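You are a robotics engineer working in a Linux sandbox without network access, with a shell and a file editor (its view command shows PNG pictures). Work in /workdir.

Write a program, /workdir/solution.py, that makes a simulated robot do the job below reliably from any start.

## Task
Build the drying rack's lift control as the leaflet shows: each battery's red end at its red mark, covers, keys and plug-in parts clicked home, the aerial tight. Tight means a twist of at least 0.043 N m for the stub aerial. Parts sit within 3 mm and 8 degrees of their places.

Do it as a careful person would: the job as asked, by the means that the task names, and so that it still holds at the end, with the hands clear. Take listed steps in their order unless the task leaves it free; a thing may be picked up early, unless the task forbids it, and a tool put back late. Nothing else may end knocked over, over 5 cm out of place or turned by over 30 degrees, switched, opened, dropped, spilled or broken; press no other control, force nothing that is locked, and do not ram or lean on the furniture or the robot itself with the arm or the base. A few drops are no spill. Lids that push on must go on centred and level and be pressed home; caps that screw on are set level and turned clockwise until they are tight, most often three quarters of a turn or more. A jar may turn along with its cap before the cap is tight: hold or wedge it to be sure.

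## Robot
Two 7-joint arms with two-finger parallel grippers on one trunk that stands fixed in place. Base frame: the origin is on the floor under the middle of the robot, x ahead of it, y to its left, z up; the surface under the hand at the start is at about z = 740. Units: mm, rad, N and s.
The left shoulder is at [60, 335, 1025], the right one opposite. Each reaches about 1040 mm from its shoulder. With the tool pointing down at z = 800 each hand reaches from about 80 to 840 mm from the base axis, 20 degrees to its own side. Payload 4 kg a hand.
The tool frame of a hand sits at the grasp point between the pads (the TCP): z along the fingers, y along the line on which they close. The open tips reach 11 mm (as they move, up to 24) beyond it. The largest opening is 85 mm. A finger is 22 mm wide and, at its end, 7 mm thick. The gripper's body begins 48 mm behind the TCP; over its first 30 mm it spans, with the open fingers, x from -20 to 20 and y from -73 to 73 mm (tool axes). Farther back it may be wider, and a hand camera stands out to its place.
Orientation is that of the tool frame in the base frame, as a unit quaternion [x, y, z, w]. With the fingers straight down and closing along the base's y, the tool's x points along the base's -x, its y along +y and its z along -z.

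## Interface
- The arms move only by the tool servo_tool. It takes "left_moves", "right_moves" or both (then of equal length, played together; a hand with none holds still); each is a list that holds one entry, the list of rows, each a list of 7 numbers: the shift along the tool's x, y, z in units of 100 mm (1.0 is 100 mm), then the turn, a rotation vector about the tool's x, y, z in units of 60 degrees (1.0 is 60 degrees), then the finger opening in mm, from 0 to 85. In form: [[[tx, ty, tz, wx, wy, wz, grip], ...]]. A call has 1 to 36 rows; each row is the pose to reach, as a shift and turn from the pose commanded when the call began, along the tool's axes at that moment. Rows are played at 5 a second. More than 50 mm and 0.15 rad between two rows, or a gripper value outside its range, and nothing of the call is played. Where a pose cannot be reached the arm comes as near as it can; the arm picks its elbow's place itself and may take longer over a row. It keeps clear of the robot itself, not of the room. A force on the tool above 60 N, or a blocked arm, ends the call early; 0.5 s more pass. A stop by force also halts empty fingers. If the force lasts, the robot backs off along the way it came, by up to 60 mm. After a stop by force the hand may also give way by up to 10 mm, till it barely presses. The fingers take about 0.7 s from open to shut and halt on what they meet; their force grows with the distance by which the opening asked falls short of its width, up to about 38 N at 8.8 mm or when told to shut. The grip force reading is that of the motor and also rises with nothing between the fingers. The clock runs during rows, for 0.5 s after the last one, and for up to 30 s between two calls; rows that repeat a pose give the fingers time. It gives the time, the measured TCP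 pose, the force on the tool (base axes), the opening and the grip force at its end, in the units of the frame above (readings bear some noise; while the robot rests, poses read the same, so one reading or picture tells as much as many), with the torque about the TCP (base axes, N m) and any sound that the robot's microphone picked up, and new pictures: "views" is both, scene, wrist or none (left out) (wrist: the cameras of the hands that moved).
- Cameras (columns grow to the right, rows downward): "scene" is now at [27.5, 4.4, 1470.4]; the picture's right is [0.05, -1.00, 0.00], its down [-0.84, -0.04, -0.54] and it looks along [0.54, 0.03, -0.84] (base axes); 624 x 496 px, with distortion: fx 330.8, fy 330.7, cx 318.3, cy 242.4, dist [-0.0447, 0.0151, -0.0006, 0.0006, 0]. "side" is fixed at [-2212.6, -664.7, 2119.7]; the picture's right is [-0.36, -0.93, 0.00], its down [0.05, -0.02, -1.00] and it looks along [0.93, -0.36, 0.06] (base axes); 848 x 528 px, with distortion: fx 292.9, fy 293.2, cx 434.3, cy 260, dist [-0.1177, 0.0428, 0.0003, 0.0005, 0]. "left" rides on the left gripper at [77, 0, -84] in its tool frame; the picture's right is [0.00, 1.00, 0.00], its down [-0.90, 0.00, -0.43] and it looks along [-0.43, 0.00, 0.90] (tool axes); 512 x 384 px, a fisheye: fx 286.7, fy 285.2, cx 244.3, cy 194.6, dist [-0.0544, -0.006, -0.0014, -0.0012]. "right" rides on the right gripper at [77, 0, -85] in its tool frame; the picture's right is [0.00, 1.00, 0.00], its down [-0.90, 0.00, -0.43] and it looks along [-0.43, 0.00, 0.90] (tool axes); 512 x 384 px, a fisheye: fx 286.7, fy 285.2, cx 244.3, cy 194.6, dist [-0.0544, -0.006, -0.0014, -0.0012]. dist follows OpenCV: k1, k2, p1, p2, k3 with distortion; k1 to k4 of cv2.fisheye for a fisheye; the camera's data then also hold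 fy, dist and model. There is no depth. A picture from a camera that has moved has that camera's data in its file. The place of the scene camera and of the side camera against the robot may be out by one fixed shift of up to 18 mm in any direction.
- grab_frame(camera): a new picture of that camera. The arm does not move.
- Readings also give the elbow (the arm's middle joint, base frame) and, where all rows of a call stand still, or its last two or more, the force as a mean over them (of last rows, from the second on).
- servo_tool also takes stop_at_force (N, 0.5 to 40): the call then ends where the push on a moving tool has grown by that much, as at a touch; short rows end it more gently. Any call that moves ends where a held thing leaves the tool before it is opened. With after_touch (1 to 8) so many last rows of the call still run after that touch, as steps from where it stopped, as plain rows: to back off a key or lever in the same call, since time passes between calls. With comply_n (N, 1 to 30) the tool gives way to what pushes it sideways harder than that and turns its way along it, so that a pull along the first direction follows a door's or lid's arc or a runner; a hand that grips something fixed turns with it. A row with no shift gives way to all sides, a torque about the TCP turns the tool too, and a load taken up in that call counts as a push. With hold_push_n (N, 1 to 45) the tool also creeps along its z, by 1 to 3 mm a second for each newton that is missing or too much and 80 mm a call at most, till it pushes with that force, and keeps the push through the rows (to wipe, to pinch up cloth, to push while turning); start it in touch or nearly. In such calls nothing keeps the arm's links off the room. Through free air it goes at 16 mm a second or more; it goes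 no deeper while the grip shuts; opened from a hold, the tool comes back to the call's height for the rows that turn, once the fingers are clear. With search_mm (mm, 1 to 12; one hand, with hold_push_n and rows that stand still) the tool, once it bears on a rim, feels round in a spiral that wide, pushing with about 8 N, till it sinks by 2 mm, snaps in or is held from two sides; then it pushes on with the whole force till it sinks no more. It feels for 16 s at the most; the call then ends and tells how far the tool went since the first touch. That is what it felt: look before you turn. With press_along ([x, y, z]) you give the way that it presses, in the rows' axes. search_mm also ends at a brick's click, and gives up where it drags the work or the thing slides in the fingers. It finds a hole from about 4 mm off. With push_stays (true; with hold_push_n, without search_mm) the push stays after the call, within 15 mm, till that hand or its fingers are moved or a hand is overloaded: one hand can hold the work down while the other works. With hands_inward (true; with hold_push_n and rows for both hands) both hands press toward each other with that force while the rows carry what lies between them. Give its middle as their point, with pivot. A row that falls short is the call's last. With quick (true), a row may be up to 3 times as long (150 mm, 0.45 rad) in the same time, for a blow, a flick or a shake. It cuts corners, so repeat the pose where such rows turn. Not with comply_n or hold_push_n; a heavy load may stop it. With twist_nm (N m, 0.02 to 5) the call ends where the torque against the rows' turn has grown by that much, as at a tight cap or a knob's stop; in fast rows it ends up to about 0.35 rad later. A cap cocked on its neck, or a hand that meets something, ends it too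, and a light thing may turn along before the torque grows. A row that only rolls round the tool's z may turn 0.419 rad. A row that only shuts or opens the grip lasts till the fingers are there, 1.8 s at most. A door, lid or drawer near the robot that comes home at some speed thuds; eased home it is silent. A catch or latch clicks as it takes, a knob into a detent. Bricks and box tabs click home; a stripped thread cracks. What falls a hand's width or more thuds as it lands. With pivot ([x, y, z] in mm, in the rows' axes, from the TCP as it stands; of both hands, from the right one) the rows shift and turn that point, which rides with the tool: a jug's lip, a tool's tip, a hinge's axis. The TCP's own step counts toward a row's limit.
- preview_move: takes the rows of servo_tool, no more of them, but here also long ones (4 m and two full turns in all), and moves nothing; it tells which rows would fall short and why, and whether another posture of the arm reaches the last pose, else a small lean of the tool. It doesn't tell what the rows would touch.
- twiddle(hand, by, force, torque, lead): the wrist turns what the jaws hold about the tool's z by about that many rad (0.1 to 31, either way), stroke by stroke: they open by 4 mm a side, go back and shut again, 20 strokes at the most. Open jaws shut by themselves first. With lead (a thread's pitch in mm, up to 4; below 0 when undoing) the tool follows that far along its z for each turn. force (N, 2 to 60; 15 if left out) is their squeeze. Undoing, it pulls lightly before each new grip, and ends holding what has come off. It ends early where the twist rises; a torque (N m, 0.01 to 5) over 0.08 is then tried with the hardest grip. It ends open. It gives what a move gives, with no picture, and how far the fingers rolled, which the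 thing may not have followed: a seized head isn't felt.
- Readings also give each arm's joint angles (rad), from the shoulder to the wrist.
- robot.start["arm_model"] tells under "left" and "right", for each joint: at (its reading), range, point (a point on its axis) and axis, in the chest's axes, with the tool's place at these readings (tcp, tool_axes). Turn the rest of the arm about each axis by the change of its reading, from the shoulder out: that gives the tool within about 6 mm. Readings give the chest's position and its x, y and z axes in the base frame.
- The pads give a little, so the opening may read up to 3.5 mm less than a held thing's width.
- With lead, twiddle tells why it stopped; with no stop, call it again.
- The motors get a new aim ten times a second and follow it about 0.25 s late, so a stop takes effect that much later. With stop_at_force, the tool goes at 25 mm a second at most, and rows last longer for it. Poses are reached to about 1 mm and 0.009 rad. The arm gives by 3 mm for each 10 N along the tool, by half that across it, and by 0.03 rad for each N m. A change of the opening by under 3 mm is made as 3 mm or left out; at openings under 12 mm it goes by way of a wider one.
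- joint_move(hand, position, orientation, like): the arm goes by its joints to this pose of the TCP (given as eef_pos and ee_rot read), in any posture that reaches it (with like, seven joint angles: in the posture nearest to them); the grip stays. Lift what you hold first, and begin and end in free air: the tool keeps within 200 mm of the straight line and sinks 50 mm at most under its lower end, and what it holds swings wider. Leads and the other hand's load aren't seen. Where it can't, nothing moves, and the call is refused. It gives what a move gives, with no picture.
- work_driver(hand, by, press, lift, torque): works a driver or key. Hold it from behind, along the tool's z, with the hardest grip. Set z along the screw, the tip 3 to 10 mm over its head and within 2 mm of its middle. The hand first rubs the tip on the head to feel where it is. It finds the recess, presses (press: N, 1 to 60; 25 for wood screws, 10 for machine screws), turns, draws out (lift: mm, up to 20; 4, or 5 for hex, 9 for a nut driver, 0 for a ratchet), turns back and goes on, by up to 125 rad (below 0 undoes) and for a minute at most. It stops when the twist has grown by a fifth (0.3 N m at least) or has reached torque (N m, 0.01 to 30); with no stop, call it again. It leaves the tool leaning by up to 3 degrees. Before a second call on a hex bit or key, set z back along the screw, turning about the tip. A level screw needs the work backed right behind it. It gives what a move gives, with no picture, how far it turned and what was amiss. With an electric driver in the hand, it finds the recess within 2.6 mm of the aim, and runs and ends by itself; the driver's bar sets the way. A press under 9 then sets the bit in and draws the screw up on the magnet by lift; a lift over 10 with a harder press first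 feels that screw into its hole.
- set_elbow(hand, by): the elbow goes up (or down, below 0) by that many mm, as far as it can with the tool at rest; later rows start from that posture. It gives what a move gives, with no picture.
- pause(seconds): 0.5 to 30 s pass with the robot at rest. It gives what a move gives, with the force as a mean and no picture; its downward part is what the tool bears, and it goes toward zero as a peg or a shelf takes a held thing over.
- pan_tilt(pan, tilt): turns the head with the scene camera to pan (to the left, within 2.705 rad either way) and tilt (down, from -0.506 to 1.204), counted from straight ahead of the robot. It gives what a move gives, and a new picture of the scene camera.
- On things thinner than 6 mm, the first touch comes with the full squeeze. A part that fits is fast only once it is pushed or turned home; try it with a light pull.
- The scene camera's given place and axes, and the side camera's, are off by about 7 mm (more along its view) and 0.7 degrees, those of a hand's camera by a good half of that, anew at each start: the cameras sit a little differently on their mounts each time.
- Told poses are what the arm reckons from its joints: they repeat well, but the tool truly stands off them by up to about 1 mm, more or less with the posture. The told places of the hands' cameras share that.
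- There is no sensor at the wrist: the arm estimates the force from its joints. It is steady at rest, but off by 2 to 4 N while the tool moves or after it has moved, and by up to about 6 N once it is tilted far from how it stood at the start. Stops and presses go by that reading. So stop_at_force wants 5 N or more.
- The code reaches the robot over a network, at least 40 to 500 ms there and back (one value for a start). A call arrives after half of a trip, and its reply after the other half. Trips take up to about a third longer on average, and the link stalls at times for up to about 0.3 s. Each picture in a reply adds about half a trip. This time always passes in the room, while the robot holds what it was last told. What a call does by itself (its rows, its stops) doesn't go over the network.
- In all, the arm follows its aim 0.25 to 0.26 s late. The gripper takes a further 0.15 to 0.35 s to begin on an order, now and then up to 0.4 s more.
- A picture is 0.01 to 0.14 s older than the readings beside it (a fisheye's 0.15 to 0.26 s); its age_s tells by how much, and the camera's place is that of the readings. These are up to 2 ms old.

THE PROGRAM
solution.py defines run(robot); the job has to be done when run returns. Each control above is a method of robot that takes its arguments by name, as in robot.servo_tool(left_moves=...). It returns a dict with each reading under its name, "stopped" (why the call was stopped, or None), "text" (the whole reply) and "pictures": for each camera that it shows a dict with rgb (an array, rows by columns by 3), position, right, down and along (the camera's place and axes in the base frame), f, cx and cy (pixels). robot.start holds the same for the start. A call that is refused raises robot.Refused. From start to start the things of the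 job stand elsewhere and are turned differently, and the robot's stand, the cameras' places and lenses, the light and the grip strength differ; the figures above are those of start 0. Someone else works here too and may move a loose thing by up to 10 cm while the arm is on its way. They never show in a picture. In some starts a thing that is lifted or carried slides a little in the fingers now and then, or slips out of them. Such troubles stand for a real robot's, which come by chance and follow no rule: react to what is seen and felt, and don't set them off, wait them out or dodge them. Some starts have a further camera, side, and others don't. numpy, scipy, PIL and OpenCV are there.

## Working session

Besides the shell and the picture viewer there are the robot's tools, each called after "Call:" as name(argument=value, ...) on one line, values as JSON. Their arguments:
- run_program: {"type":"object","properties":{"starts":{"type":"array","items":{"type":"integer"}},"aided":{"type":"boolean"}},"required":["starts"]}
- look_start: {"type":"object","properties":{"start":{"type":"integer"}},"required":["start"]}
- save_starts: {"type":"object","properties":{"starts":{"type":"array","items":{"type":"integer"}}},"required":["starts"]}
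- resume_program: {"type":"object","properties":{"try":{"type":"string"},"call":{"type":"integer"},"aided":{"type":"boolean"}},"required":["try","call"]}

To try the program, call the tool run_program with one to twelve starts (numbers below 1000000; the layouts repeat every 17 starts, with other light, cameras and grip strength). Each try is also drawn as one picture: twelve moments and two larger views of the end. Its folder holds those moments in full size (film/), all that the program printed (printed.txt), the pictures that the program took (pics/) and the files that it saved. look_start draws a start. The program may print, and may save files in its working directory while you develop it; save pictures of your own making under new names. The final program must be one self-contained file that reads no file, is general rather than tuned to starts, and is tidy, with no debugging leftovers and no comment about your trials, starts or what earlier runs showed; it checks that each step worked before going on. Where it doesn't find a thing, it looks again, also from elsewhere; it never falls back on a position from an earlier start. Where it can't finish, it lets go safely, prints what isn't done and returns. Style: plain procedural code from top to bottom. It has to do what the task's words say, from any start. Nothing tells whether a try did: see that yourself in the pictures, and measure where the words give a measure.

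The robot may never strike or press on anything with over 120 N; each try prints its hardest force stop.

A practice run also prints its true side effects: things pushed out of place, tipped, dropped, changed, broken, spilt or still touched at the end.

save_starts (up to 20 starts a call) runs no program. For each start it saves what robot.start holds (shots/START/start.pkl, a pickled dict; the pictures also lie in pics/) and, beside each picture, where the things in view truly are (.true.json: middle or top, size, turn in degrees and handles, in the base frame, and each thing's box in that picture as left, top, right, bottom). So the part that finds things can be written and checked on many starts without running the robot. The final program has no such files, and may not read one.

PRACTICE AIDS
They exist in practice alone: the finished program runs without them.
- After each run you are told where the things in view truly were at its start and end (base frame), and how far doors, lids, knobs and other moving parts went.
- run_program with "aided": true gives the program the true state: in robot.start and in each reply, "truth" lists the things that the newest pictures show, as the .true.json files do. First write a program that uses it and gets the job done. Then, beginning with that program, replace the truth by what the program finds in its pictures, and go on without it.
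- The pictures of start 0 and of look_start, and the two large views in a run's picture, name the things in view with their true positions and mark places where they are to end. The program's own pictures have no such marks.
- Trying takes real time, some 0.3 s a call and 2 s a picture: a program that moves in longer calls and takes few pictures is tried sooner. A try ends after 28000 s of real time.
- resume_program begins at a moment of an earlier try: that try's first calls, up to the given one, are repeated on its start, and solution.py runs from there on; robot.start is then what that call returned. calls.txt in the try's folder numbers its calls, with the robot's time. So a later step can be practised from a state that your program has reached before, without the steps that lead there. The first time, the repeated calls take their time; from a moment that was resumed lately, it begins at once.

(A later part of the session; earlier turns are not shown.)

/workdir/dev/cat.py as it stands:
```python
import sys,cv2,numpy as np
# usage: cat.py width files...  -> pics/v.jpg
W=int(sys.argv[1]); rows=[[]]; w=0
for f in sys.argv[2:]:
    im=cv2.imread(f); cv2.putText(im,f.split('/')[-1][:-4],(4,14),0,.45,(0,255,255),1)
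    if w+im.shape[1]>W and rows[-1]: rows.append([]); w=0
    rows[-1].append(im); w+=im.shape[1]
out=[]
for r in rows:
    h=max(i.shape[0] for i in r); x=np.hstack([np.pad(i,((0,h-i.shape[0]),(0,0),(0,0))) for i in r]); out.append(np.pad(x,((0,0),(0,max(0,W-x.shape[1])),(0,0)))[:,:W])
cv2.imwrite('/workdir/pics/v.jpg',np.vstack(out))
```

Call:
run_program(starts=[68,73,76,82,84,86,89,91], aided=true)

```text
start 68: the program ran to its end; ended at 2958 s after 1139 calls; force stops 0; side effects: none; picture: runs/040_start68/film.png
truly, at the start (base frame, mm): control back shell middle [583.0, 55.0, 748.0], turned -52.0 degrees; battery middle [371.0, 180.0, 747.0], turned 112.0 degrees; battery middle [501.0, 151.0, 747.0], turned 48.0 degrees; circuit board middle [327.0, 49.0, 753.0], turned -59.0 degrees; radio module middle [442.0, -130.0, 745.0], turned -6.0 degrees; buzzer middle [385.0, -53.0, 745.0], turned 7.0 degrees; control face plate middle [486.0, -63.0, 749.0], turned -39.0 degrees; battery cover middle [743.0, -134.0, 749.0], turned 75.0 degrees; dimmer wheel middle [598.0, -154.0, 747.0], turned 104.0 degrees; stub aerial middle [642.0, -104.0, 748.0], turned 97.0 degrees; green key cap middle [455.0, 63.0, 748.0], turned 70.0 degrees; red key cap middle [715.0, -35.0, 748.0], turned 31.0 degrees; blue key cap middle [541.0, -172.0, 748.0], turned -97.0 degrees; yellow key cap middle [564.0, -251.0, 748.0], turned -38.0 degrees; control leaflet middle [678.0, 140.0, 887.0], turned -45.0 degrees; battery rest middle [444.0, 189.0, 743.0], turned -45.0 degrees
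truly, at the end (base frame, mm): control back shell middle [594.0, 61.0, 748.0], turned -51.0 degrees; circuit board middle [615.0, 34.0, 763.0], turned -51.0 degrees; control face plate middle [616.0, 34.0, 759.0], turned -51.0 degrees; battery cover middle [553.0, 112.0, 759.0], turned 129.0 degrees; dimmer wheel middle [598.0, -154.0, 747.0], turned 104.0 degrees; stub aerial middle [550.0, 46.0, 748.0], turned -68.0 degrees; green key cap middle [455.0, 63.0, 748.0], turned 70.0 degrees; red key cap middle [715.0, -35.0, 748.0], turned 31.0 degrees; blue key cap middle [541.0, -172.0, 748.0], turned -97.0 degrees; yellow key cap middle [564.0, -251.0, 748.0], turned -38.0 degrees; battery rest middle [444.0, 189.0, 743.0], turned -45.0 degrees; board rest middle [378.0, 109.0, 744.0], turned -44.0 degrees; control leaflet middle [678.0, 141.0, 887.0], turned -45.0 degrees; large gear middle [732.0, -265.0, 744.0], turned -45.0 degrees; guide roller middle [757.0, -368.0, 753.0], turned -45.0 degrees
Trying again, as DROP battery.
Trying again, as the shell is not where it was.
Trying again, as DROP buzzer.
Trying again, as DROP cover.
Trying again, as DROP aerial.
Trying again, as there is no room for the hands.
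Trying again, as there is no room for the hands.
Trying again, as there is no room for the hands.
Trying again, as there is no room for the hands.
Trying again, as there is no room for the hands.
Trying again, as there is no room for the hands.
Trying again, as there is no room for the hands.
Stopped, as eight attempts have failed.  Not built in: aerial, wheel, green, yellow, red, blue.
calls 1139 clock 2957.9 cpu 445

start 73: the program ran to its end; ended at 1411 s after 591 calls; force stops 0; side effects: none; picture: runs/040_start73/film.png
truly, at the start (base frame, mm): control back shell middle [552.0, -4.0, 748.0], turned -31.0 degrees; battery middle [378.0, 130.0, 751.0], turned -41.0 degrees; battery middle [469.0, 122.0, 747.0], turned 118.0 degrees; circuit board middle [272.0, 48.0, 758.0], turned 46.0 degrees; radio module middle [385.0, 225.0, 745.0], turned -140.0 degrees; buzzer middle [423.0, -42.0, 745.0], turned -94.0 degrees; control face plate middle [451.0, -112.0, 749.0], turned -129.0 degrees; battery cover middle [681.0, -147.0, 749.0], turned 86.0 degrees; dimmer wheel middle [549.0, -115.0, 747.0], turned 45.0 degrees; stub aerial middle [561.0, -188.0, 748.0], turned -142.0 degrees; green key cap middle [533.0, -264.0, 748.0], turned 75.0 degrees; red key cap middle [382.0, -63.0, 748.0], turned -39.0 degrees; blue key cap middle [649.0, -229.0, 748.0], turned 147.0 degrees; yellow key cap middle [423.0, 16.0, 748.0], turned -30.0 degrees; control leaflet middle [636.0, 120.0, 887.0], turned -45.0 degrees; battery rest middle [393.0, 147.0, 743.0], turned -41.0 degrees
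truly, at the end (base frame, mm): control back shell middle [380.0, -48.0, 764.0], turned -33.0 degrees; battery middle [485.0, 21.0, 747.0], turned 149.0 degrees; battery middle [318.0, -22.0, 763.0], turned 147.0 degrees; circuit board middle [272.0, 48.0, 758.0], turned 46.0 degrees; radio module middle [385.0, 225.0, 745.0], turned -140.0 degrees; buzzer middle [423.0, -42.0, 745.0], turned -94.0 degrees; control face plate middle [455.0, -110.0, 749.0], turned -130.0 degrees; battery cover middle [681.0, -147.0, 749.0], turned 86.0 degrees; dimmer wheel middle [549.0, -115.0, 747.0], turned 45.0 degrees; stub aerial middle [561.0, -188.0, 748.0], turned -142.0 degrees; green key cap middle [533.0, -264.0, 748.0], turned 75.0 degrees; red key cap middle [384.0, -64.0, 748.0], turned 141.0 degrees; blue key cap middle [649.0, -229.0, 748.0], turned 147.0 degrees; yellow key cap middle [423.0, 16.0, 748.0], turned -30.0 degrees; battery rest middle [393.0, 147.0, 743.0], turned -41.0 degrees; board rest middle [343.0, 74.0, 744.0], turned -45.0 degrees
Trying again, as DROP battery.
Trying again, as the shell is not where it was.
Trying again, as the shell is not where it was.
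Trying again, as the fingers missed the battery.
Trying again, as the shell is not where it was.
Trying again, as the battery slipped out.
Trying again, as there is no room for the hands.
Trying again, as there is no room for the hands.
Stopped, as eight attempts have failed.  Not built in: battery, battery, board, buzzer, radio, cover, plate, aerial, wheel, green, yellow, red, blue.
calls 591 clock 1411.3 cpu 250

start 76: the program ran to its end; ended at 3582 s after 1469 calls; force stops 0; side effects: none; picture: runs/040_start76/film.png
truly, at the start (base frame, mm): control back shell middle [633.0, 25.0, 748.0], turned -45.0 degrees; battery middle [473.0, 199.0, 750.0], turned 154.0 degrees; battery middle [567.0, 178.0, 749.0], turned 145.0 degrees; circuit board middle [435.0, 4.0, 759.0], turned 135.0 degrees; radio module middle [403.0, 48.0, 745.0], turned 68.0 degrees; buzzer middle [657.0, 100.0, 745.0], turned 18.0 degrees; control face plate middle [565.0, -83.0, 749.0], turned 57.0 degrees; battery cover middle [759.0, -74.0, 749.0], turned 27.0 degrees; dimmer wheel middle [629.0, -249.0, 747.0], turned 52.0 degrees; stub aerial middle [829.0, -124.0, 748.0], turned 130.0 degrees; green key cap middle [730.0, -178.0, 748.0], turned -153.0 degrees; red key cap middle [638.0, -119.0, 748.0], turned 138.0 degrees; blue key cap middle [531.0, 5.0, 748.0], turned -17.0 degrees; yellow key cap middle [806.0, -174.0, 748.0], turned 107.0 degrees; battery rest middle [518.0, 191.0, 743.0], turned -50.0 degrees; control leaflet middle [726.0, 165.0, 887.0], turned -46.0 degrees
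truly, at the end (base frame, mm): control back shell middle [640.0, 27.0, 748.0], turned -50.0 degrees; circuit board middle [662.0, 1.0, 763.0], turned -50.0 degrees; control face plate middle [662.0, 0.0, 759.0], turned -49.0 degrees; battery cover middle [597.0, 77.0, 759.0], turned 131.0 degrees; dimmer wheel middle [702.0, -27.0, 776.0], turned -6.0 degrees; stub aerial middle [646.0, 39.0, 792.0], turned 90.0 degrees; green key cap middle [630.0, 21.0, 769.0], turned 40.0 degrees; red key cap middle [646.0, 2.0, 769.0], turned -140.0 degrees; blue key cap middle [661.0, -16.0, 769.0], turned -139.0 degrees; yellow key cap middle [677.0, -34.0, 769.0], turned 130.0 degrees; battery rest middle [519.0, 192.0, 743.0], turned -50.0 degrees; board rest middle [449.0, 110.0, 744.0], turned -45.0 degrees; control leaflet middle [726.0, 165.0, 887.0], turned -46.0 degrees
Trying again, as DROP battery.
Trying again, as DROP board.
Trying again, as the buzzer is not where it was.
Trying again, as DROP radio.
Trying again, as DROP plate.
Trying again, as DROP wheel.
Trying again, as there is no room for the hands.
Trying again, as there is no room for the hands.
Trying again, as there is no room for the hands.
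Trying again, as DROP yellow.
Trying again, as DROP blue.
The lift control is built.
calls 1469 clock 3581.8 cpu 438

start 82: the program ran to its end; ended at 3439 s after 1421 calls; force stops 0; side effects: none; picture: runs/040_start82/film.png
truly, at the start (base frame, mm): control back shell middle [562.0, 25.0, 748.0], turned -45.0 degrees; battery middle [383.0, 210.0, 747.0], turned 61.0 degrees; battery middle [471.0, 210.0, 750.0], turned 140.0 degrees; circuit board middle [371.0, 72.0, 762.0], turned -64.0 degrees; radio module middle [349.0, 51.0, 745.0], turned 8.0 degrees; buzzer middle [337.0, 7.0, 745.0], turned -52.0 degrees; control face plate middle [507.0, -78.0, 749.0], turned 90.0 degrees; battery cover middle [728.0, -74.0, 749.0], turned -73.0 degrees; dimmer wheel middle [644.0, -156.0, 747.0], turned 95.0 degrees; stub aerial middle [596.0, -195.0, 748.0], turned -142.0 degrees; green key cap middle [667.0, -194.0, 748.0], turned -45.0 degrees; red key cap middle [367.0, -26.0, 748.0], turned 129.0 degrees; blue key cap middle [442.0, 145.0, 748.0], turned -93.0 degrees; yellow key cap middle [650.0, 39.0, 748.0], turned 81.0 degrees; battery rest middle [468.0, 248.0, 743.0], turned -55.0 degrees; control leaflet middle [708.0, 119.0, 887.0], turned -44.0 degrees
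truly, at the end (base frame, mm): control back shell middle [567.0, 27.0, 748.0], turned -48.0 degrees; circuit board middle [591.0, 2.0, 763.0], turned -47.0 degrees; control face plate middle [591.0, 1.0, 759.0], turned -48.0 degrees; battery cover middle [523.0, 75.0, 759.0], turned -48.0 degrees; dimmer wheel middle [632.0, -24.0, 776.0], turned -73.0 degrees; stub aerial middle [573.0, 40.0, 792.0], turned -19.0 degrees; green key cap middle [558.0, 20.0, 769.0], turned 43.0 degrees; red key cap middle [574.0, 3.0, 769.0], turned 43.0 degrees; blue key cap middle [591.0, -15.0, 769.0], turned 133.0 degrees; yellow key cap middle [607.0, -33.0, 769.0], turned -137.0 degrees; battery rest middle [467.0, 247.0, 743.0], turned -55.0 degrees; board rest middle [378.0, 110.0, 744.0], turned -45.0 degrees; large gear middle [732.0, -265.0, 744.0], turned -45.0 degrees; control leaflet middle [708.0, 119.0, 887.0], turned -44.0 degrees
Trying again, as DROP battery.
Trying again, as the battery slipped out.
Trying again, as DROP board.
Trying again, as the board slipped out.
Trying again, as the board slipped out.
Trying again, as DROP radio.
Trying again, as DROP plate.
Trying again, as DROP wheel.
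Trying again, as DROP yellow.
Trying again, as DROP blue.
The lift control is built.
calls 1421 clock 3439.4 cpu 445

start 84: the program ran to its end; ended at 1438 s after 594 calls; force stops 0; side effects: none; picture: runs/040_start84/film.png
truly, at the start (base frame, mm): control back shell middle [584.0, 54.0, 748.0], turned -47.0 degrees; battery middle [504.0, 172.0, 747.0], turned 41.0 degrees; battery middle [479.0, 258.0, 751.0], turned -50.0 degrees; circuit board middle [379.0, 74.0, 753.0], turned 76.0 degrees; radio module middle [546.0, 208.0, 745.0], turned -63.0 degrees; buzzer middle [315.0, 146.0, 745.0], turned 10.0 degrees; control face plate middle [516.0, -59.0, 749.0], turned -42.0 degrees; battery cover middle [763.0, -70.0, 749.0], turned -34.0 degrees; dimmer wheel middle [733.0, -323.0, 747.0], turned -8.0 degrees; stub aerial middle [681.0, -37.0, 748.0], turned -173.0 degrees; green key cap middle [633.0, -165.0, 748.0], turned 130.0 degrees; red key cap middle [611.0, 119.0, 748.0], turned -139.0 degrees; blue key cap middle [575.0, -34.0, 748.0], turned 127.0 degrees; yellow key cap middle [575.0, -145.0, 748.0], turned -95.0 degrees; board rest middle [414.0, 145.0, 744.0], turned -45.0 degrees; battery rest middle [462.0, 243.0, 743.0], turned -50.0 degrees
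truly, at the end (base frame, mm): control back shell middle [488.0, -26.0, 769.0], turned -47.0 degrees; battery middle [433.0, 13.0, 764.0], turned 134.0 degrees; battery middle [479.0, 258.0, 751.0], turned -50.0 degrees; circuit board middle [376.0, 76.0, 753.0], turned 75.0 degrees; radio module middle [546.0, 208.0, 745.0], turned -63.0 degrees; buzzer middle [315.0, 146.0, 745.0], turned 10.0 degrees; control face plate middle [519.0, -69.0, 749.0], turned -35.0 degrees; battery cover middle [763.0, -70.0, 749.0], turned -34.0 degrees; dimmer wheel middle [733.0, -323.0, 747.0], turned -8.0 degrees; stub aerial middle [681.0, -37.0, 748.0], turned -173.0 degrees; green key cap middle [633.0, -165.0, 748.0], turned 130.0 degrees; red key cap middle [612.0, 123.0, 748.0], turned -143.0 degrees; blue key cap middle [578.0, -34.0, 748.0], turned 126.0 degrees; yellow key cap middle [575.0, -145.0, 748.0], turned -95.0 degrees; battery rest middle [462.0, 243.0, 743.0], turned -50.0 degrees; board rest middle [414.0, 145.0, 744.0], turned -45.0 degrees
Trying again, as DROP battery.
Trying again, as the shell is not where it was.
Trying again, as the shell is not where it was.
Trying again, as the shell is not where it was.
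Trying again, as the shell is not where it was.
Trying again, as the fingers missed the battery.
Trying again, as the fingers missed the battery.
Trying again, as the fingers met something at the battery.
Stopped, as eight attempts have failed.  Not built in: battery, battery, board, buzzer, radio, cover, plate, aerial, wheel, green, yellow, red, blue.
calls 594 clock 1437.9 cpu 258

start 86: the program ran to its end; ended at 3414 s after 1415 calls; force stops 1, the hardest at 60 N; side effects: none; picture: runs/040_start86/film.png
truly, at the start (base frame, mm): control back shell middle [527.0, 60.0, 748.0], turned -45.0 degrees; battery middle [337.0, 222.0, 747.0], turned 38.0 degrees; battery middle [470.0, 192.0, 747.0], turned -147.0 degrees; circuit board middle [281.0, 107.0, 753.0], turned -151.0 degrees; radio module middle [476.0, -4.0, 745.0], turned -79.0 degrees; buzzer middle [432.0, 160.0, 745.0], turned -48.0 degrees; control face plate middle [527.0, -127.0, 749.0], turned -56.0 degrees; battery cover middle [667.0, -123.0, 749.0], turned -36.0 degrees; dimmer wheel middle [601.0, 77.0, 747.0], turned -34.0 degrees; stub aerial middle [650.0, -19.0, 748.0], turned 46.0 degrees; green key cap middle [407.0, 61.0, 748.0], turned -160.0 degrees; red key cap middle [694.0, -47.0, 748.0], turned 167.0 degrees; blue key cap middle [799.0, -67.0, 748.0], turned 127.0 degrees; yellow key cap middle [612.0, -240.0, 748.0], turned 3.0 degrees; control leaflet middle [642.0, 176.0, 887.0], turned -45.0 degrees; battery rest middle [408.0, 225.0, 743.0], turned -45.0 degrees
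truly, at the end (base frame, mm): control back shell middle [531.0, 64.0, 748.0], turned -47.0 degrees; circuit board middle [555.0, 38.0, 763.0], turned -47.0 degrees; control face plate middle [555.0, 39.0, 759.0], turned -47.0 degrees; battery cover middle [487.0, 112.0, 759.0], turned -47.0 degrees; dimmer wheel middle [596.0, 12.0, 776.0], turned 87.0 degrees; stub aerial middle [537.0, 76.0, 792.0], turned 21.0 degrees; green key cap middle [522.0, 57.0, 769.0], turned -47.0 degrees; red key cap middle [539.0, 39.0, 769.0], turned 133.0 degrees; blue key cap middle [555.0, 22.0, 769.0], turned 133.0 degrees; yellow key cap middle [571.0, 4.0, 769.0], turned -137.0 degrees; battery rest middle [408.0, 225.0, 743.0], turned -45.0 degrees; board rest middle [343.0, 145.0, 744.0], turned -45.0 degrees; control leaflet middle [642.0, 176.0, 887.0], turned -45.0 degrees; large gear middle [696.0, -230.0, 744.0], turned -45.0 degrees; guide roller middle [721.0, -332.0, 753.0], turned -45.0 degrees; thrust bush middle [771.0, -276.0, 744.0], turned -45.0 degrees
Trying again, as DROP battery.
Trying again, as DROP board.
Trying again, as DROP radio.
Trying again, as DROP plate.
Trying again, as DROP wheel.
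Trying again, as DROP yellow.
Trying again, as DROP blue.
The lift control is built.
calls 1415 clock 3414.1 cpu 353

start 89: the program ran to its end; ended at 1621 s after 668 calls; force stops 0; side effects: none; picture: runs/040_start89/film.png
truly, at the start (base frame, mm): control back shell middle [616.0, 8.0, 748.0], turned -46.0 degrees; battery middle [523.0, 158.0, 751.0], turned -37.0 degrees; battery middle [550.0, 193.0, 751.0], turned -37.0 degrees; circuit board middle [418.0, 55.0, 760.0], turned -115.0 degrees; radio module middle [344.0, 109.0, 745.0], turned 22.0 degrees; buzzer middle [470.0, 198.0, 745.0], turned 57.0 degrees; control face plate middle [555.0, -97.0, 749.0], turned 119.0 degrees; battery cover middle [795.0, -163.0, 749.0], turned -156.0 degrees; dimmer wheel middle [694.0, -109.0, 747.0], turned -55.0 degrees; stub aerial middle [667.0, -180.0, 748.0], turned -80.0 degrees; green key cap middle [720.0, -218.0, 748.0], turned -113.0 degrees; red key cap middle [464.0, -22.0, 748.0], turned -122.0 degrees; blue key cap middle [503.0, -161.0, 748.0], turned 4.0 degrees; yellow key cap middle [667.0, -322.0, 748.0], turned 60.0 degrees; battery rest middle [537.0, 175.0, 743.0], turned -37.0 degrees; board rest middle [414.0, 74.0, 744.0], turned -45.0 degrees
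truly, at the end (base frame, mm): control back shell middle [608.0, -1.0, 748.0], turned -44.0 degrees; battery middle [569.0, 53.0, 755.0], turned -44.0 degrees; battery middle [552.0, 36.0, 755.0], turned 136.0 degrees; circuit board middle [589.0, -58.0, 765.0], turned -49.0 degrees; radio module middle [344.0, 109.0, 745.0], turned 22.0 degrees; control face plate middle [555.0, -97.0, 749.0], turned 119.0 degrees; battery cover middle [795.0, -163.0, 749.0], turned -156.0 degrees; dimmer wheel middle [694.0, -109.0, 747.0], turned -55.0 degrees; stub aerial middle [667.0, -180.0, 748.0], turned -80.0 degrees; green key cap middle [720.0, -218.0, 748.0], turned -113.0 degrees; red key cap middle [464.0, -22.0, 748.0], turned -122.0 degrees; blue key cap middle [503.0, -161.0, 748.0], turned 4.0 degrees; yellow key cap middle [667.0, -322.0, 748.0], turned 60.0 degrees; battery rest middle [538.0, 174.0, 743.0], turned -36.0 degrees; board rest middle [412.0, 75.0, 744.0], turned -45.0 degrees; large gear middle [767.0, -301.0, 744.0], turned -45.0 degrees
Trying again, as DROP battery.
Trying again, as the shell is not where it was.
Trying again, as the board slipped out.
Trying again, as there is no room for the hands.
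Trying again, as there is no room for the hands.
Trying again, as there is no room for the hands.
Trying again, as there is no room for the hands.
Trying again, as there is no room for the hands.
Trying again, as there is no room for the hands.
Trying again, as there is no room for the hands.
Stopped, as eight attempts have failed.  Not built in: board, buzzer, radio, cover, plate, aerial, wheel, green, yellow, red, blue.
calls 668 clock 1621.1 cpu 269

start 91: the program ran to its end; ended at 4118 s after 1744 calls; force stops 0; side effects: none; picture: runs/040_start91/film.png
truly, at the start (base frame, mm): control back shell middle [598.0, 60.0, 748.0], turned -45.0 degrees; battery middle [454.0, 218.0, 751.0], turned -46.0 degrees; battery middle [518.0, 181.0, 747.0], turned 118.0 degrees; circuit board middle [400.0, 132.0, 758.0], turned 63.0 degrees; radio module middle [327.0, 68.0, 745.0], turned -74.0 degrees; buzzer middle [580.0, 160.0, 745.0], turned 20.0 degrees; control face plate middle [503.0, 36.0, 749.0], turned -44.0 degrees; battery cover middle [706.0, -51.0, 749.0], turned 114.0 degrees; dimmer wheel middle [555.0, -56.0, 747.0], turned 165.0 degrees; stub aerial middle [655.0, -123.0, 748.0], turned 35.0 degrees; green key cap middle [456.0, -57.0, 748.0], turned -68.0 degrees; red key cap middle [671.0, -201.0, 748.0], turned 21.0 degrees; blue key cap middle [587.0, -86.0, 748.0], turned 28.0 degrees; yellow key cap middle [686.0, -261.0, 748.0], turned 28.0 degrees; board rest middle [414.0, 145.0, 744.0], turned -45.0 degrees; battery rest middle [470.0, 234.0, 743.0], turned -46.0 degrees
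truly, at the end (base frame, mm): control back shell middle [600.0, 62.0, 748.0], turned -48.0 degrees; circuit board middle [623.0, 36.0, 763.0], turned -48.0 degrees; control face plate middle [623.0, 36.0, 759.0], turned -49.0 degrees; battery cover middle [557.0, 111.0, 759.0], turned 131.0 degrees; dimmer wheel middle [664.0, 9.0, 776.0], turned -60.0 degrees; stub aerial middle [606.0, 74.0, 792.0], turned -109.0 degrees; green key cap middle [591.0, 55.0, 769.0], turned 42.0 degrees; red key cap middle [607.0, 37.0, 769.0], turned -48.0 degrees; blue key cap middle [623.0, 19.0, 769.0], turned 41.0 degrees; yellow key cap middle [639.0, 1.0, 769.0], turned 42.0 degrees; battery rest middle [470.0, 234.0, 743.0], turned -46.0 degrees; board rest middle [411.0, 147.0, 744.0], turned -44.0 degrees; control leaflet middle [710.0, 178.0, 887.0], turned -46.0 degrees
Trying again, as DROP battery.
Trying again, as the fingers missed the board.
Trying again, as DROP buzzer.
Trying again, as there is no room for the hands.
Trying again, as the fingers missed the buzzer.
Trying again, as the fingers met something at the buzzer.
Trying again, as the fingers met something at the buzzer.
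Trying again, as DROP cover.
Trying again, as DROP aerial.
Trying again, as the fingers met something at the aerial.
Trying again, as DROP green.
Trying again, as DROP red.
The lift control is built.
calls 1744 clock 4118.1 cpu 469
```

```bash
cd /workdir/dev; for r in 73 84; do echo == $r; awk '/TROUBLE DROP/{f=1} f' ../runs/040_start$r/log.txt | grep -v -E "locate (cover|plate|board|aerial|wheel|green|red|blue|yellow|radio|buzzer)|grab_frame|travel|set_e" | sed 's/el \[.*\] q \[[^]]*\]//' | awk '/locate shell/{n++} n==1' | cut -c1-170 | sed -n '1,42p'; done
```

```text
== 73
  locate shell 0.41 [551.45  -3.37 740.     0.     0.01 -31.36]
  locate battery 0.66 [377.08 130.38 751.44  37.94  81.44 -24.75]
  locate battery 0.13 [ 528.7  -323.68  747.27 -103.74   40.59   99.55]
  on shell battery 0.55 [ 490.29   19.77  759.47 -105.63   23.2   105.46] ERR [ 0.3 -0.2 -0.5] tilt 3
  #131 servo r 36  [476.4, 18.1, 834.3] F [0.7, -3.5, -3.2] g 85.3 
  #133 servo r 20  [455.9, 27.7, 826.7] F [2.5, 1.1, -1.1] g 85.3 
  #135 servo r 25  [503.7, 20.8, 834.7] F [1.0, 1.5, 0.0] g 85.3 
  #137 servo r 36  [472.3, 38.3, 833.7] F [1.2, -1.3, -2.1] g 85.3 
  #138 servo r 7  [470.2, 39.0, 830.6] F [0.3, 0.4, -0.5] g 85.3 
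  inspect battery 0.55 shift [-0.31 -0.35 -0.32] turn [-3.05  2.13  0.43] z 19.2 ERR [-0.  -0.6 -0.8] tilt 3
battery right True 3.3 [490.76  18.93 781.13] lean 2 call 139
  #140 servo r 36  [490.4, 19.1, 830.5] F [1.8, -0.3, -0.8] g 25.6 
  #141 servo r 5  [490.9, 18.9, 826.0] F [0.9, -0.2, -2.0] g 25.6 
  relocate battery 0.57 shift [-0.22 -0.41  0.  ] turn [-0.   -0.   -0.66] z 19.2 ERR [-0.2 -1.  -0.8] tilt 3
  #143 servo r 2  [490.0, 19.1, 803.4] F [1.4, -0.9, -1.0] g 25.6 
  #144 servo r 7 {'stop_at_force': 12} [490.6, 18.5, 779.5] F [1.0, -2.6, -0.3] g 25.6 
  #145 servo r 6  [490.6, 18.5, 779.4] F [1.2, -2.7, -0.2] g 14.0 
  slide [0.44, 0.42, 0.32, 0.19, 0.26, 0.31, 0.49]
  hold battery 0.44 shift [-0.58  0.07 -0.03] turn [ 0.01 -0.1  -0.23] z 19.2 ERR [ 1.3 -0.3 -0.8] tilt 3
  #147 servo r 4  [491.0, 18.2, 809.2] F [1.8, -0.4, -4.5] g 14.0 
  #149 servo r 7  [488.9, 21.4, 805.6] F [1.3, -0.3, -1.1] g 14.0 
  slide [0.53, 0.5, 0.54, 0.32, 0.26, 0.42, 0.44]
  hold battery 0.53 shift [-0.03  0.21  0.16] turn [-0.01  0.28 -0.22] z 45.2 ERR [ 1.6 -0.9 -0.8] tilt 6
== 84
  locate shell 0.43 [583.35  53.52 739.97   0.     0.01 -46.63]
  locate battery 0.78 [478.59 257.61 751.44  41.85  80.98 -36.29]
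  locate battery 0.12 [1000.75 -655.7   746.94   35.42   84.85  -35.42]
  on shell battery 0.55 [ 530.13   92.1   756.49 -101.63   39.85   96.1 ] ERR [ 0.1 -0.9  0.5] tilt 3
  #138 servo r 36  [531.6, 106.0, 830.6] F [-0.6, 1.6, -0.4] g 85.1 
  #139 servo r 1  [531.9, 105.9, 831.1] F [-0.5, 1.5, -0.4] g 85.1 
  #141 servo r 22  [506.1, 82.2, 827.9] F [0.6, 1.4, -0.1] g 85.1 
  #143 servo r 22  [529.1, 79.1, 831.7] F [0.2, 1.5, -1.2] g 85.1 
  #145 servo r 27  [340.9, -320.3, 869.5] F [-0.8, 1.2, -0.3] g 85.1 
  #146 servo l 9  [400.3, 252.3, 870.2] F [-1.3, 0.9, -1.1] g 85.1 
  #147 servo l 9  [475.7, 167.9, 869.2] F [-1.3, 0.8, -1.3] g 85.1 
  #148 servo l 9  [544.1, 91.6, 870.3] F [-1.2, 1.1, -1.3] g 85.1 
  #149 servo l 4  [543.4, 91.0, 831.6] F [-0.6, -0.6, 0.5] g 85.1 
  inspect battery 0.44 shift [0.09 0.04 0.38] turn [-2.39  0.42  0.03] z 16.9 ERR [ 0.2 -0.9  0.9] tilt 3
battery left True 3.0 [529.42  92.98 778.81] lean 3 call 150
  #151 servo l 9  [538.8, 91.7, 832.0] F [-0.9, 0.5, -0.3] g 26.0 
  #152 servo l 9  [531.2, 92.8, 831.2] F [-0.1, -0.1, -1.4] g 26.0 
  #153 servo l 6  [528.5, 93.4, 824.0] F [-0.5, -0.2, 1.0] g 26.0 
  relocate battery 0.62 shift [1.   0.08 0.  ] turn [-0.   -0.    0.98] z 16.9 ERR [ 1.2 -0.8  0.9] tilt 3
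  #155 servo l 2  [530.0, 93.0, 799.9] F [-0.3, -0.3, 0.5] g 26.0 
  #156 servo l 7 {'stop_at_force': 12} [530.5, 92.7, 777.1] F [-0.2, 0.0, 0.0] g 26.0 
  #157 servo l 6  [530.7, 92.6, 777.4] F [-0.3, 0.1, 0.6] g 14.1 
  slide [0.62, 0.6, 0.39, 0.31, 0.32, 0.42, 0.53]
  hold battery 0.62 shift [-0.26  0.05 -0.02] turn [-0.01  0.02  0.42] z 16.9 ERR [-0.  -1.8  0.9] tilt 3
  #159 servo l 4  [530.8, 92.5, 808.0] F [-1.0, -1.2, -3.6] g 14.1 
  #160 servo l 7  [530.3, 92.7, 805.6] F [-1.2, -0.4, -0.6] g 14.1 
  slide [0.61, 0.62, 0.62, 0.2, 0.36, 0.4, 0.47]
  hold battery 0.61 shift [-0.02 -0.19  0.22] turn [-0.   -0.07  0.12] z 44.9 ERR [ 0.4 -1.1 -0.1] tilt 1
```

```bash
cd /workdir/dev; export OMP_NUM_THREADS=1 OPENBLAS_NUM_THREADS=1; grep -E "TROUBLE|inspect|on shell|^board" ../runs/040_start89/log.txt | cut -c1-150 | head -22; ls ../runs/040_start89/*inspect_board.jpg ../runs/040_start68/*inspect_aerial.jpg ../runs/040_start76/*inspect_wheel.jpg  ../runs/040_start91/*inspect_buzzer.jpg | tr '\n' ' '
```

```text
  inspect battery 0.27 shift [0.55 0.28 0.06] turn [-10.62   9.38  -0.33] z 10.3 ERR [-1.3  0.1 -0.7] tilt 0
  inspect battery 0.30 shift [ 0.04 -0.21  0.88] turn [-6.19  6.86  0.25] z 10.6 ERR [-1.3  0.3 -0.4] tilt 0
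TROUBLE DROP battery
  on shell battery 0.48 [ 562.08   44.41  757.5  -102.09   37.21  103.25] ERR [ 0.1 -0.6 -0.5] tilt 13
  inspect battery 0.39 shift [-0.12  0.09  1.06] turn [-7.53  1.61 -1.98] z 18.6 ERR [-0.  -0.5  0.6] tilt 13
TROUBLE the shell is not where it was
  inspect battery 0.51 shift [ 0.38  0.33 -0.02] turn [ 0.    0.   -0.13] z 6.9 ERR [-1.7 -0.7 -0.1] tilt 0
  inspect board 0.37 shift [ 0.08  0.01 -0.73] turn [-0.5   0.63  0.24] z 6.7 ERR [-0.5 -0.2 -1. ] tilt 5
board left True 12.3 [417.04  55.35 767.06] lean 5 call 299
TROUBLE the board slipped out
  inspect board 0.44 shift [-0.11  0.6   0.12] turn [-0.51  0.84  0.04] z 12.5 ERR [-1.5  0.9 -0.9] tilt 19
TROUBLE there is no room for the hands
  inspect board 0.42 shift [-0.32  0.62 -0.27] turn [-0.27  0.44  0.08] z 12.4 ERR [-1.7  0.8 -1. ] tilt 19
TROUBLE there is no room for the hands
  inspect board 0.43 shift [-0.06  0.63  0.07] turn [-0.22  0.2   0.05] z 12.6 ERR [-1.5  0.9 -0.8] tilt 19
TROUBLE there is no room for the hands
  inspect board 0.43 shift [-0.03  0.55 -0.09] turn [-0.51  0.67  0.19] z 12.4 ERR [-1.5  0.9 -1. ] tilt 19
TROUBLE there is no room for the hands
  inspect board 0.42 shift [-0.15  0.41 -0.06] turn [-0.47  0.48  0.1 ] z 12.4 ERR [-1.5  0.7 -0.9] tilt 19
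TROUBLE there is no room for the hands
  inspect board 0.43 shift [-0.19  0.57 -0.17] turn [-0.45  0.49  0.1 ] z 12.3 ERR [-1.6  0.8 -1. ] tilt 19
TROUBLE there is no room for the hands
../runs/040_start68/1002_inspect_aerial.jpg ../runs/040_start68/1068_inspect_aerial.jpg ../runs/040_start68/1134_inspect_aerial.jpg ../runs/040_start68/639_inspect_aerial.jpg ../runs/040_start68/658_inspect_aerial.jpg ../runs/040_start68/675_inspect_aerial.jpg ../runs/040_start68/754_inspect_aerial.jpg ../runs/040_start68/820_inspect_aerial.jpg ../runs/040_start68/880_inspect_aerial.jpg ../runs/040_start68/939_inspect_aerial.jpg ../runs/040_start76/1010_inspect_wheel.jpg ../runs/040_start76/1035_inspect_wheel.jpg ../runs/040_start76/1059_inspect_wheel.jpg ../runs/040_start76/764_inspect_wheel.jpg ../runs/040_start76/828_inspect_wheel.jpg ../runs/040_start76/880_inspect_wheel.jpg ../runs/040_start76/931_inspect_wheel.jpg ../runs/040_start76/983_inspect_wheel.jpg ../runs/040_start89/299_inspect_board.jpg ../runs/040_start89/359_inspect_board.jpg ../runs/040_start89/409_inspect_board.jpg ../runs/040_start89/460_inspect_board.jpg ../runs/040_start89/513_inspect_board.jpg ../runs/040_start89/560_inspect_board.jpg ../runs/040_start89/617_inspect_board.jpg ../runs/040_start89/666_inspect_board.jpg ../runs/040_start91/337_inspect_buzzer.jpg ../runs/040_start91/409_inspect_buzzer.jpg ../runs/040_start91/464_inspect_buzzer.jpg ../runs/040_start91/484_inspect_buzzer.jpg ../runs/040_start91/547_inspect_buzzer.jpg ../runs/040_start91/580_inspect_buzzer.jpg ../runs/040_start91/653_inspect_buzzer.jpg ../runs/040_start91/724_inspect_buzzer.jpg ../runs/040_start91/763_inspect_buzzer.jpg 
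```

```bash
cd /workdir/dev; python3 cat.py 1200 ../runs/040_start89/359_inspect_board.jpg ../runs/040_start68/754_inspect_aerial.jpg ../runs/040_start76/828_inspect_wheel.jpg ../runs/040_start91/409_inspect_buzzer.jpg ../runs/040_start91/580_inspect_buzzer.jpg; grep -E "TROUBLE|inspect buzzer|on shell|^buzzer|dimple buzzer" ../runs/040_start91/log.txt | cut -c1-150 | sed -n 4,36p
```

```text
  inspect buzzer 0.42 shift [-0.28  0.3   0.01] turn [-0.    0.    0.18] z 0.0 ERR [-0.3  0.6 -0. ] tilt 0
  dimple buzzer 0.12 -0.35
buzzer left True 3.3 [579.66 160.58 766.93] lean 0 call 337
TROUBLE DROP buzzer
  on shell buzzer 0.36 [614.35  38.82 767.93  96.38 124.47  16.43] ERR [-1.6  0.5  3.4] tilt 87
  inspect buzzer 0.25 shift [ 1.62 -0.18 -3.06] turn [  6.19 -66.52  -7.29] z 20.3 ERR [-0.   0.3  0.3] tilt 87
  dimple buzzer 0.12 -0.13
TROUBLE there is no room for the hands
  on shell buzzer 0.24 [615.5   39.67 763.61 157.48 -66.71  26.23] ERR [-1.4  0.5 -1.1] tilt 87
  inspect buzzer 0.26 shift [ 0.6  -0.23  2.06] turn [-10.44  -3.57  -3.62] z 25.3 ERR [-0.8  0.3  1. ] tilt 87
  dimple buzzer -0.19 0.12
buzzer right False 19.8 [616.76  45.88 782.45] lean 29 call 464
  inspect buzzer 0.60 shift [  2.32 -12.67  -0.1 ] turn [ -71.93 -165.     -0.  ] z 9.9 ERR [ 0.5 -0.3 -0. ] tilt 180
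  dimple buzzer 1.24 0.12
buzzer right False 15.7 [374.27  44.89 764.14] lean 45 call 484
TROUBLE the fingers missed the buzzer
  inspect buzzer 0.57 shift [ 0.59 -0.08 -0.07] turn [-137.04  116.7     0.  ] z 9.9 
  dimple buzzer 1.12 0.12
buzzer left False 19.8 [387.95  20.24 764.16] lean 45 call 547
  inspect buzzer 0.37 shift [-1.41 -0.38  0.01] turn [-77.32 -46.07   1.24] z 7.0 ERR [-0.5  0.5  0. ] tilt 87
  dimple buzzer 0.43 0.04
buzzer left False 18.0 [402.63  53.67 765.59] lean 47 call 580
TROUBLE the fingers met something at the buzzer
  inspect buzzer 0.44 shift [1.12 0.78 0.03] turn [ -0.    -0.   176.75] z 7.0 ERR [-0.1  0.7  0. ] tilt 87
  dimple buzzer 0.31 -0.02
buzzer left False 19.8 [403.14  53.5  765.61] lean 47 call 653
TROUBLE the fingers met something at the buzzer
  inspect buzzer 0.39 shift [0.39 0.02 2.  ] turn [ 9.52 95.42 60.25] z 7.0 ERR [-0.3  0.6  0. ] tilt 87
  dimple buzzer 0.41 0.09
buzzer left False 22.0 [400.21  58.1  764.14] lean 45 call 724
  inspect buzzer 0.63 shift [-0.71  1.2  -0.42] turn [-159.3   -82.94   -2.81] z 9.6 ERR [ 0.3  0.5 -0.4] tilt 0
  dimple buzzer -0.29 0.12
buzzer left True 2.5 [385.8   50.09 766.58] lean 2 call 763
```

View /workdir/pics/v.jpg

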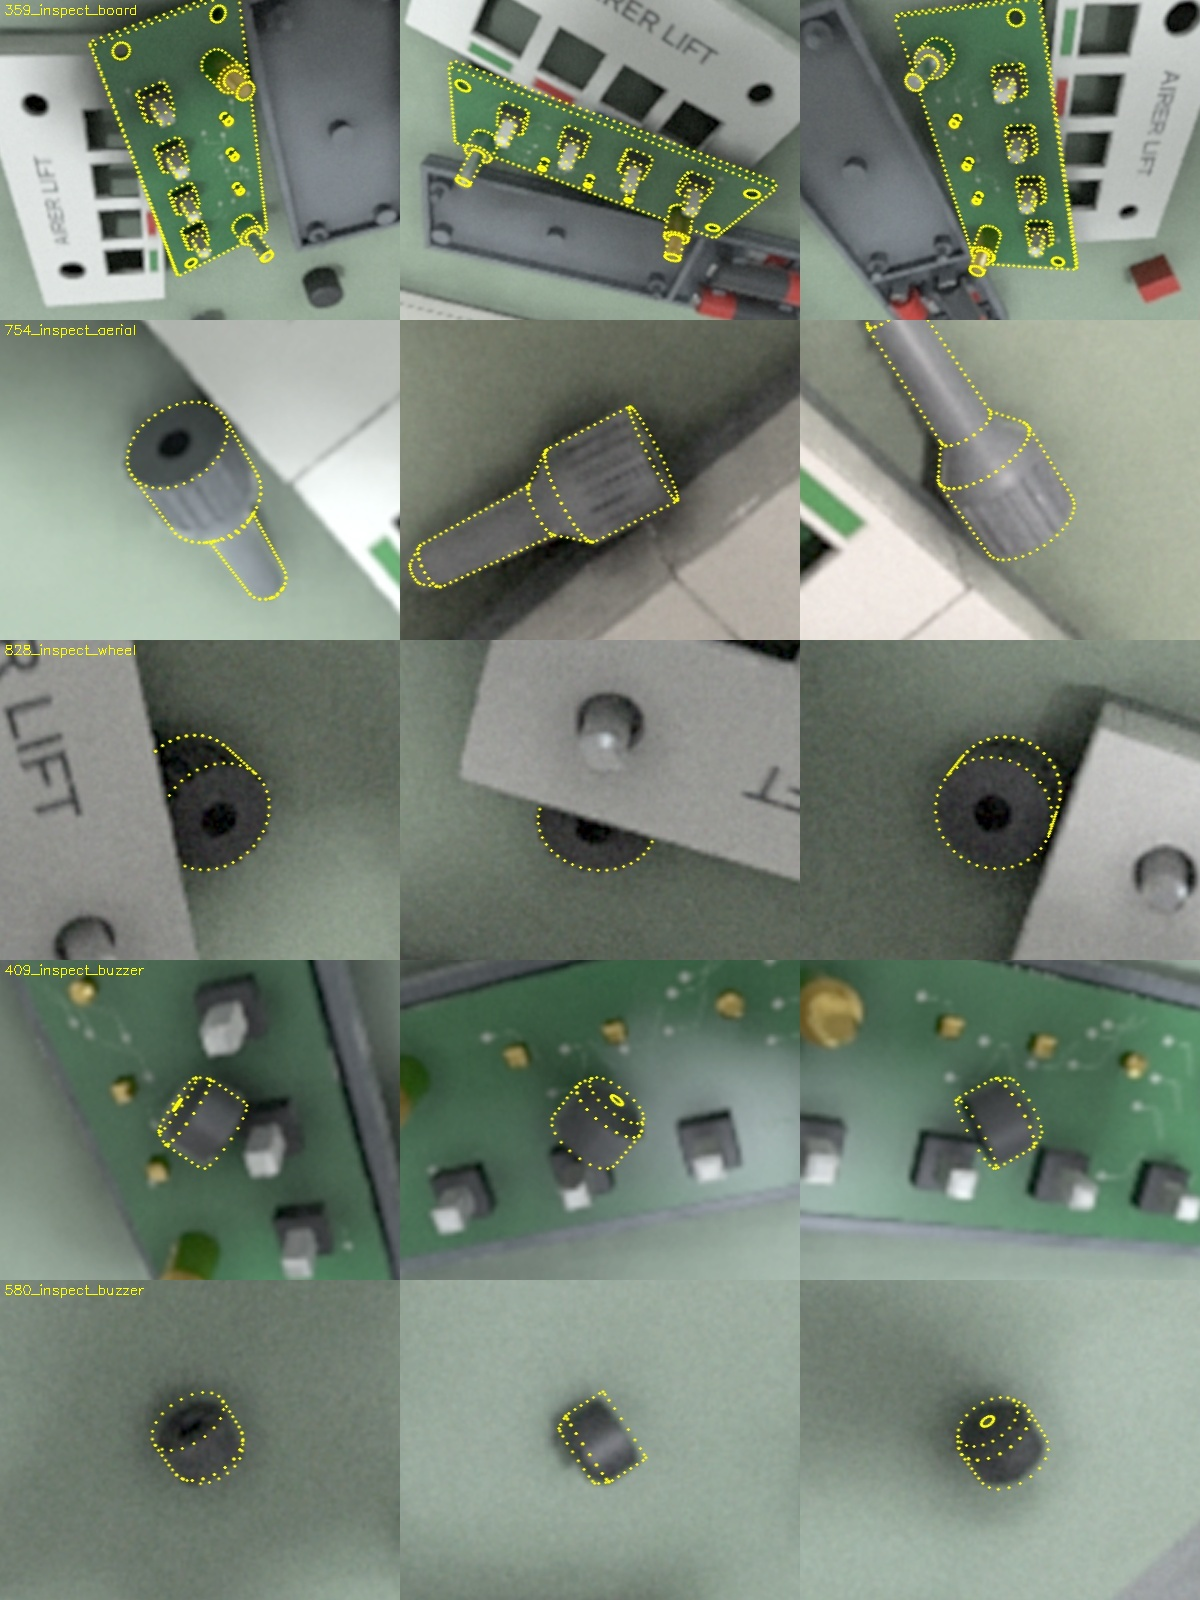

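```bash
cd /workdir; cat src/x5_exp.py src/x4_exp.py; grep -B6 "TROUBLE the fingers m" runs/040_start91/log.txt | sed 's/el \[.*\] q \[[^]]*\]//' | grep -v grab_ | cut -c1-170 | sed -n 1,40p
```

```text
def run(robot):
    robot = Spy(robot); begin(robot)
    rng = np.random.default_rng(0); hand = "left"; out = []
    move(hand, frame((420, 150, 960), S.aim[hand][:3, :3]))
    for k in range(36):
        P = frame((rng.uniform(380, 520), rng.uniform(0, 200), 900), tool_axes(rng.uniform(-60, 60), rng.uniform(-10, 10, 3) * [1, 1, 0]))
        if k % 6 == 0:
            take(robot.set_elbow(hand=hand, by=100)); S.aim[hand] = S.tool[hand]
        move(hand, raised(P, 40), raised(P, 22), step=25, rest=2)
        e0 = S.tool[hand][:3, 3] - raised(P, 22)[:3, 3]
        move(hand, raised(P, 3), step=6)
        e1 = S.tool[hand][:3, 3] - raised(P, 3)[:3, 3]
        lag = inv(S.tool[hand]) @ S.aim[hand]
        gain = (0, 1)[k % 2]
        Q = P @ nudge(gain * np.r_[lag[:3, 3], rotvec(lag[:3, :3])])
        move(hand, raised(Q, S.aim[hand][2, 3] - Q[2, 3]), Q, step=1.5, stop_at_force=8)
        e2 = S.tool[hand][:3, 3] - P[:3, 3]
        r2 = rotvec(S.tool[hand][:3, :3] @ P[:3, :3].T); r1 = -P[:3, :3] @ rotvec(lag[:3, :3])
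        move(hand, raised(Q, -5), step=1.5, stop_at_force=8)
        e3 = S.tool[hand][:3, 3] - raised(P, -5)[:3, 3]
        out.append((gain, e0, e1, e2, e3, r1, r2))
    pickle.dump(out, open("out.pkl", "wb"))

def run(robot):
    begin(Spy(robot)); S.table = 740.; S.things = []; S.hand = None; S.held = None
    first = draw_back(); find_desk(first); say(d6(S.desk), S.ends, S.foot)
    views = tour()
    say([(v.hand[0], *np.round(apply(inv(S.desk), camera(v)[:3, 3])).astype(int).tolist()) for v in views])
    pickle.dump(dict(first=pack(first), views=pack(views), truths=[robot.start["truth"]] + S.robot.truths, reply={k: v for k, v in S.reply.items() if k != "pictures"}), open("survey.pkl", "wb"))
  #229 servo l 2  [384.8, 101.3, 785.7] F [0.8, 0.2, 0.5] g 61.2 
  #230 servo l 7 {'stop_at_force': 12} [387.7, 99.6, 766.2] F [2.4, -1.3, 8.7] g 62.0 
  #231 servo l 1  [385.4, 100.7, 767.4] F [0.5, -0.2, 3.3] g 61.6 
  #232 servo l 6  [386.0, 99.7, 769.2] F [0.8, -2.2, 7.8] g 33.6 
  #233 servo l 4  [385.9, 99.8, 769.3] F [1.1, -1.1, 0.5] g 61.2 
  #234 servo l 6  [384.9, 100.7, 811.4] F [1.5, -0.4, -0.2] g 61.2 
TROUBLE the fingers missed the board
--
  relocate buzzer 0.59 shift [-0.51 -0.01 -0.  ] turn [-0.    0.    1.31] z 9.9 ERR [-0.  -0.3 -0.1] tilt 180
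  #488 servo r 2  [374.4, 45.4, 785.8] F [0.2, -1.1, 1.9] g 26.0 
  #489 servo r 7 {'stop_at_force': 12} [374.5, 44.5, 764.7] F [0.8, -0.6, 2.2] g 26.0 
  #490 servo r 6  [374.5, 44.5, 764.7] F [-0.1, -0.8, 1.5] g 0.0 
  #491 servo r 4  [374.5, 44.6, 764.7] F [-0.4, -0.6, 3.8] g 26.0 
  #492 servo r 6  [373.9, 45.0, 809.4] F [1.6, -0.3, -0.5] g 26.0 
TROUBLE the fingers missed the buzzer
--
  #591 servo l 1  [402.1, 53.5, 810.9] F [2.8, -3.1, 3.1] g 26.0 
  relocate buzzer 0.55 shift [ 0.55 -0.06 -0.  ] turn [-0.   0.   5.1] z 7.0 ERR [0.  0.5 0. ] tilt 87
  #593 servo l 2  [403.1, 55.3, 786.8] F [2.7, -3.7, 2.1] g 26.0 
  #594 servo l 7 {'stop_at_force': 12} [403.7, 54.9, 768.4] F [3.6, -2.4, 9.2] g 26.0 
  #595 servo l 1  [402.7, 55.8, 768.4] F [3.3, -3.2, 3.9] g 26.0 
TROUBLE the fingers met something at the buzzer
--
  #658 servo l 1  [402.9, 53.5, 810.5] F [3.3, -3.8, 3.4] g 26.0 
  relocate buzzer 0.63 shift [ 0.07 -0.11 -0.  ] turn [-0.    0.    2.88] z 7.0 ERR [-0.1  0.6  0. ] tilt 87
  #660 servo l 2  [402.8, 54.6, 787.2] F [4.2, -2.9, 3.6] g 26.0 
  #661 servo l 7 {'stop_at_force': 12} [403.4, 54.4, 768.4] F [3.0, -2.7, 9.2] g 26.0 
  #662 servo l 1  [403.2, 54.7, 768.6] F [2.6, -2.3, 4.9] g 26.0 
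TROUBLE the fingers met something at the buzzer
--
  #1111 servo r 28  [516.8, -9.7, 810.4] F [-3.1, 0.9, 4.7] g 30.4 
  relocate aerial 0.31 shift [ 0.81 -1.29  0.  ] turn [ 0.   -0.   -0.61] z 11.6 ERR [ 0.8 -1.4 -0.2] tilt 99
  #1113 servo r 2  [517.2, -9.5, 788.1] F [-1.7, 0.4, 4.4] g 30.4 
  #1114 servo r 7 {'stop_at_force': 12} [518.2, -9.6, 768.4] F [-3.0, 0.3, 11.3] g 30.4 
  #1115 servo r 1  [517.1, -9.6, 768.7] F [-2.7, 1.7, 7.1] g 30.4 
TROUBLE the fingers met something at the aerial
```

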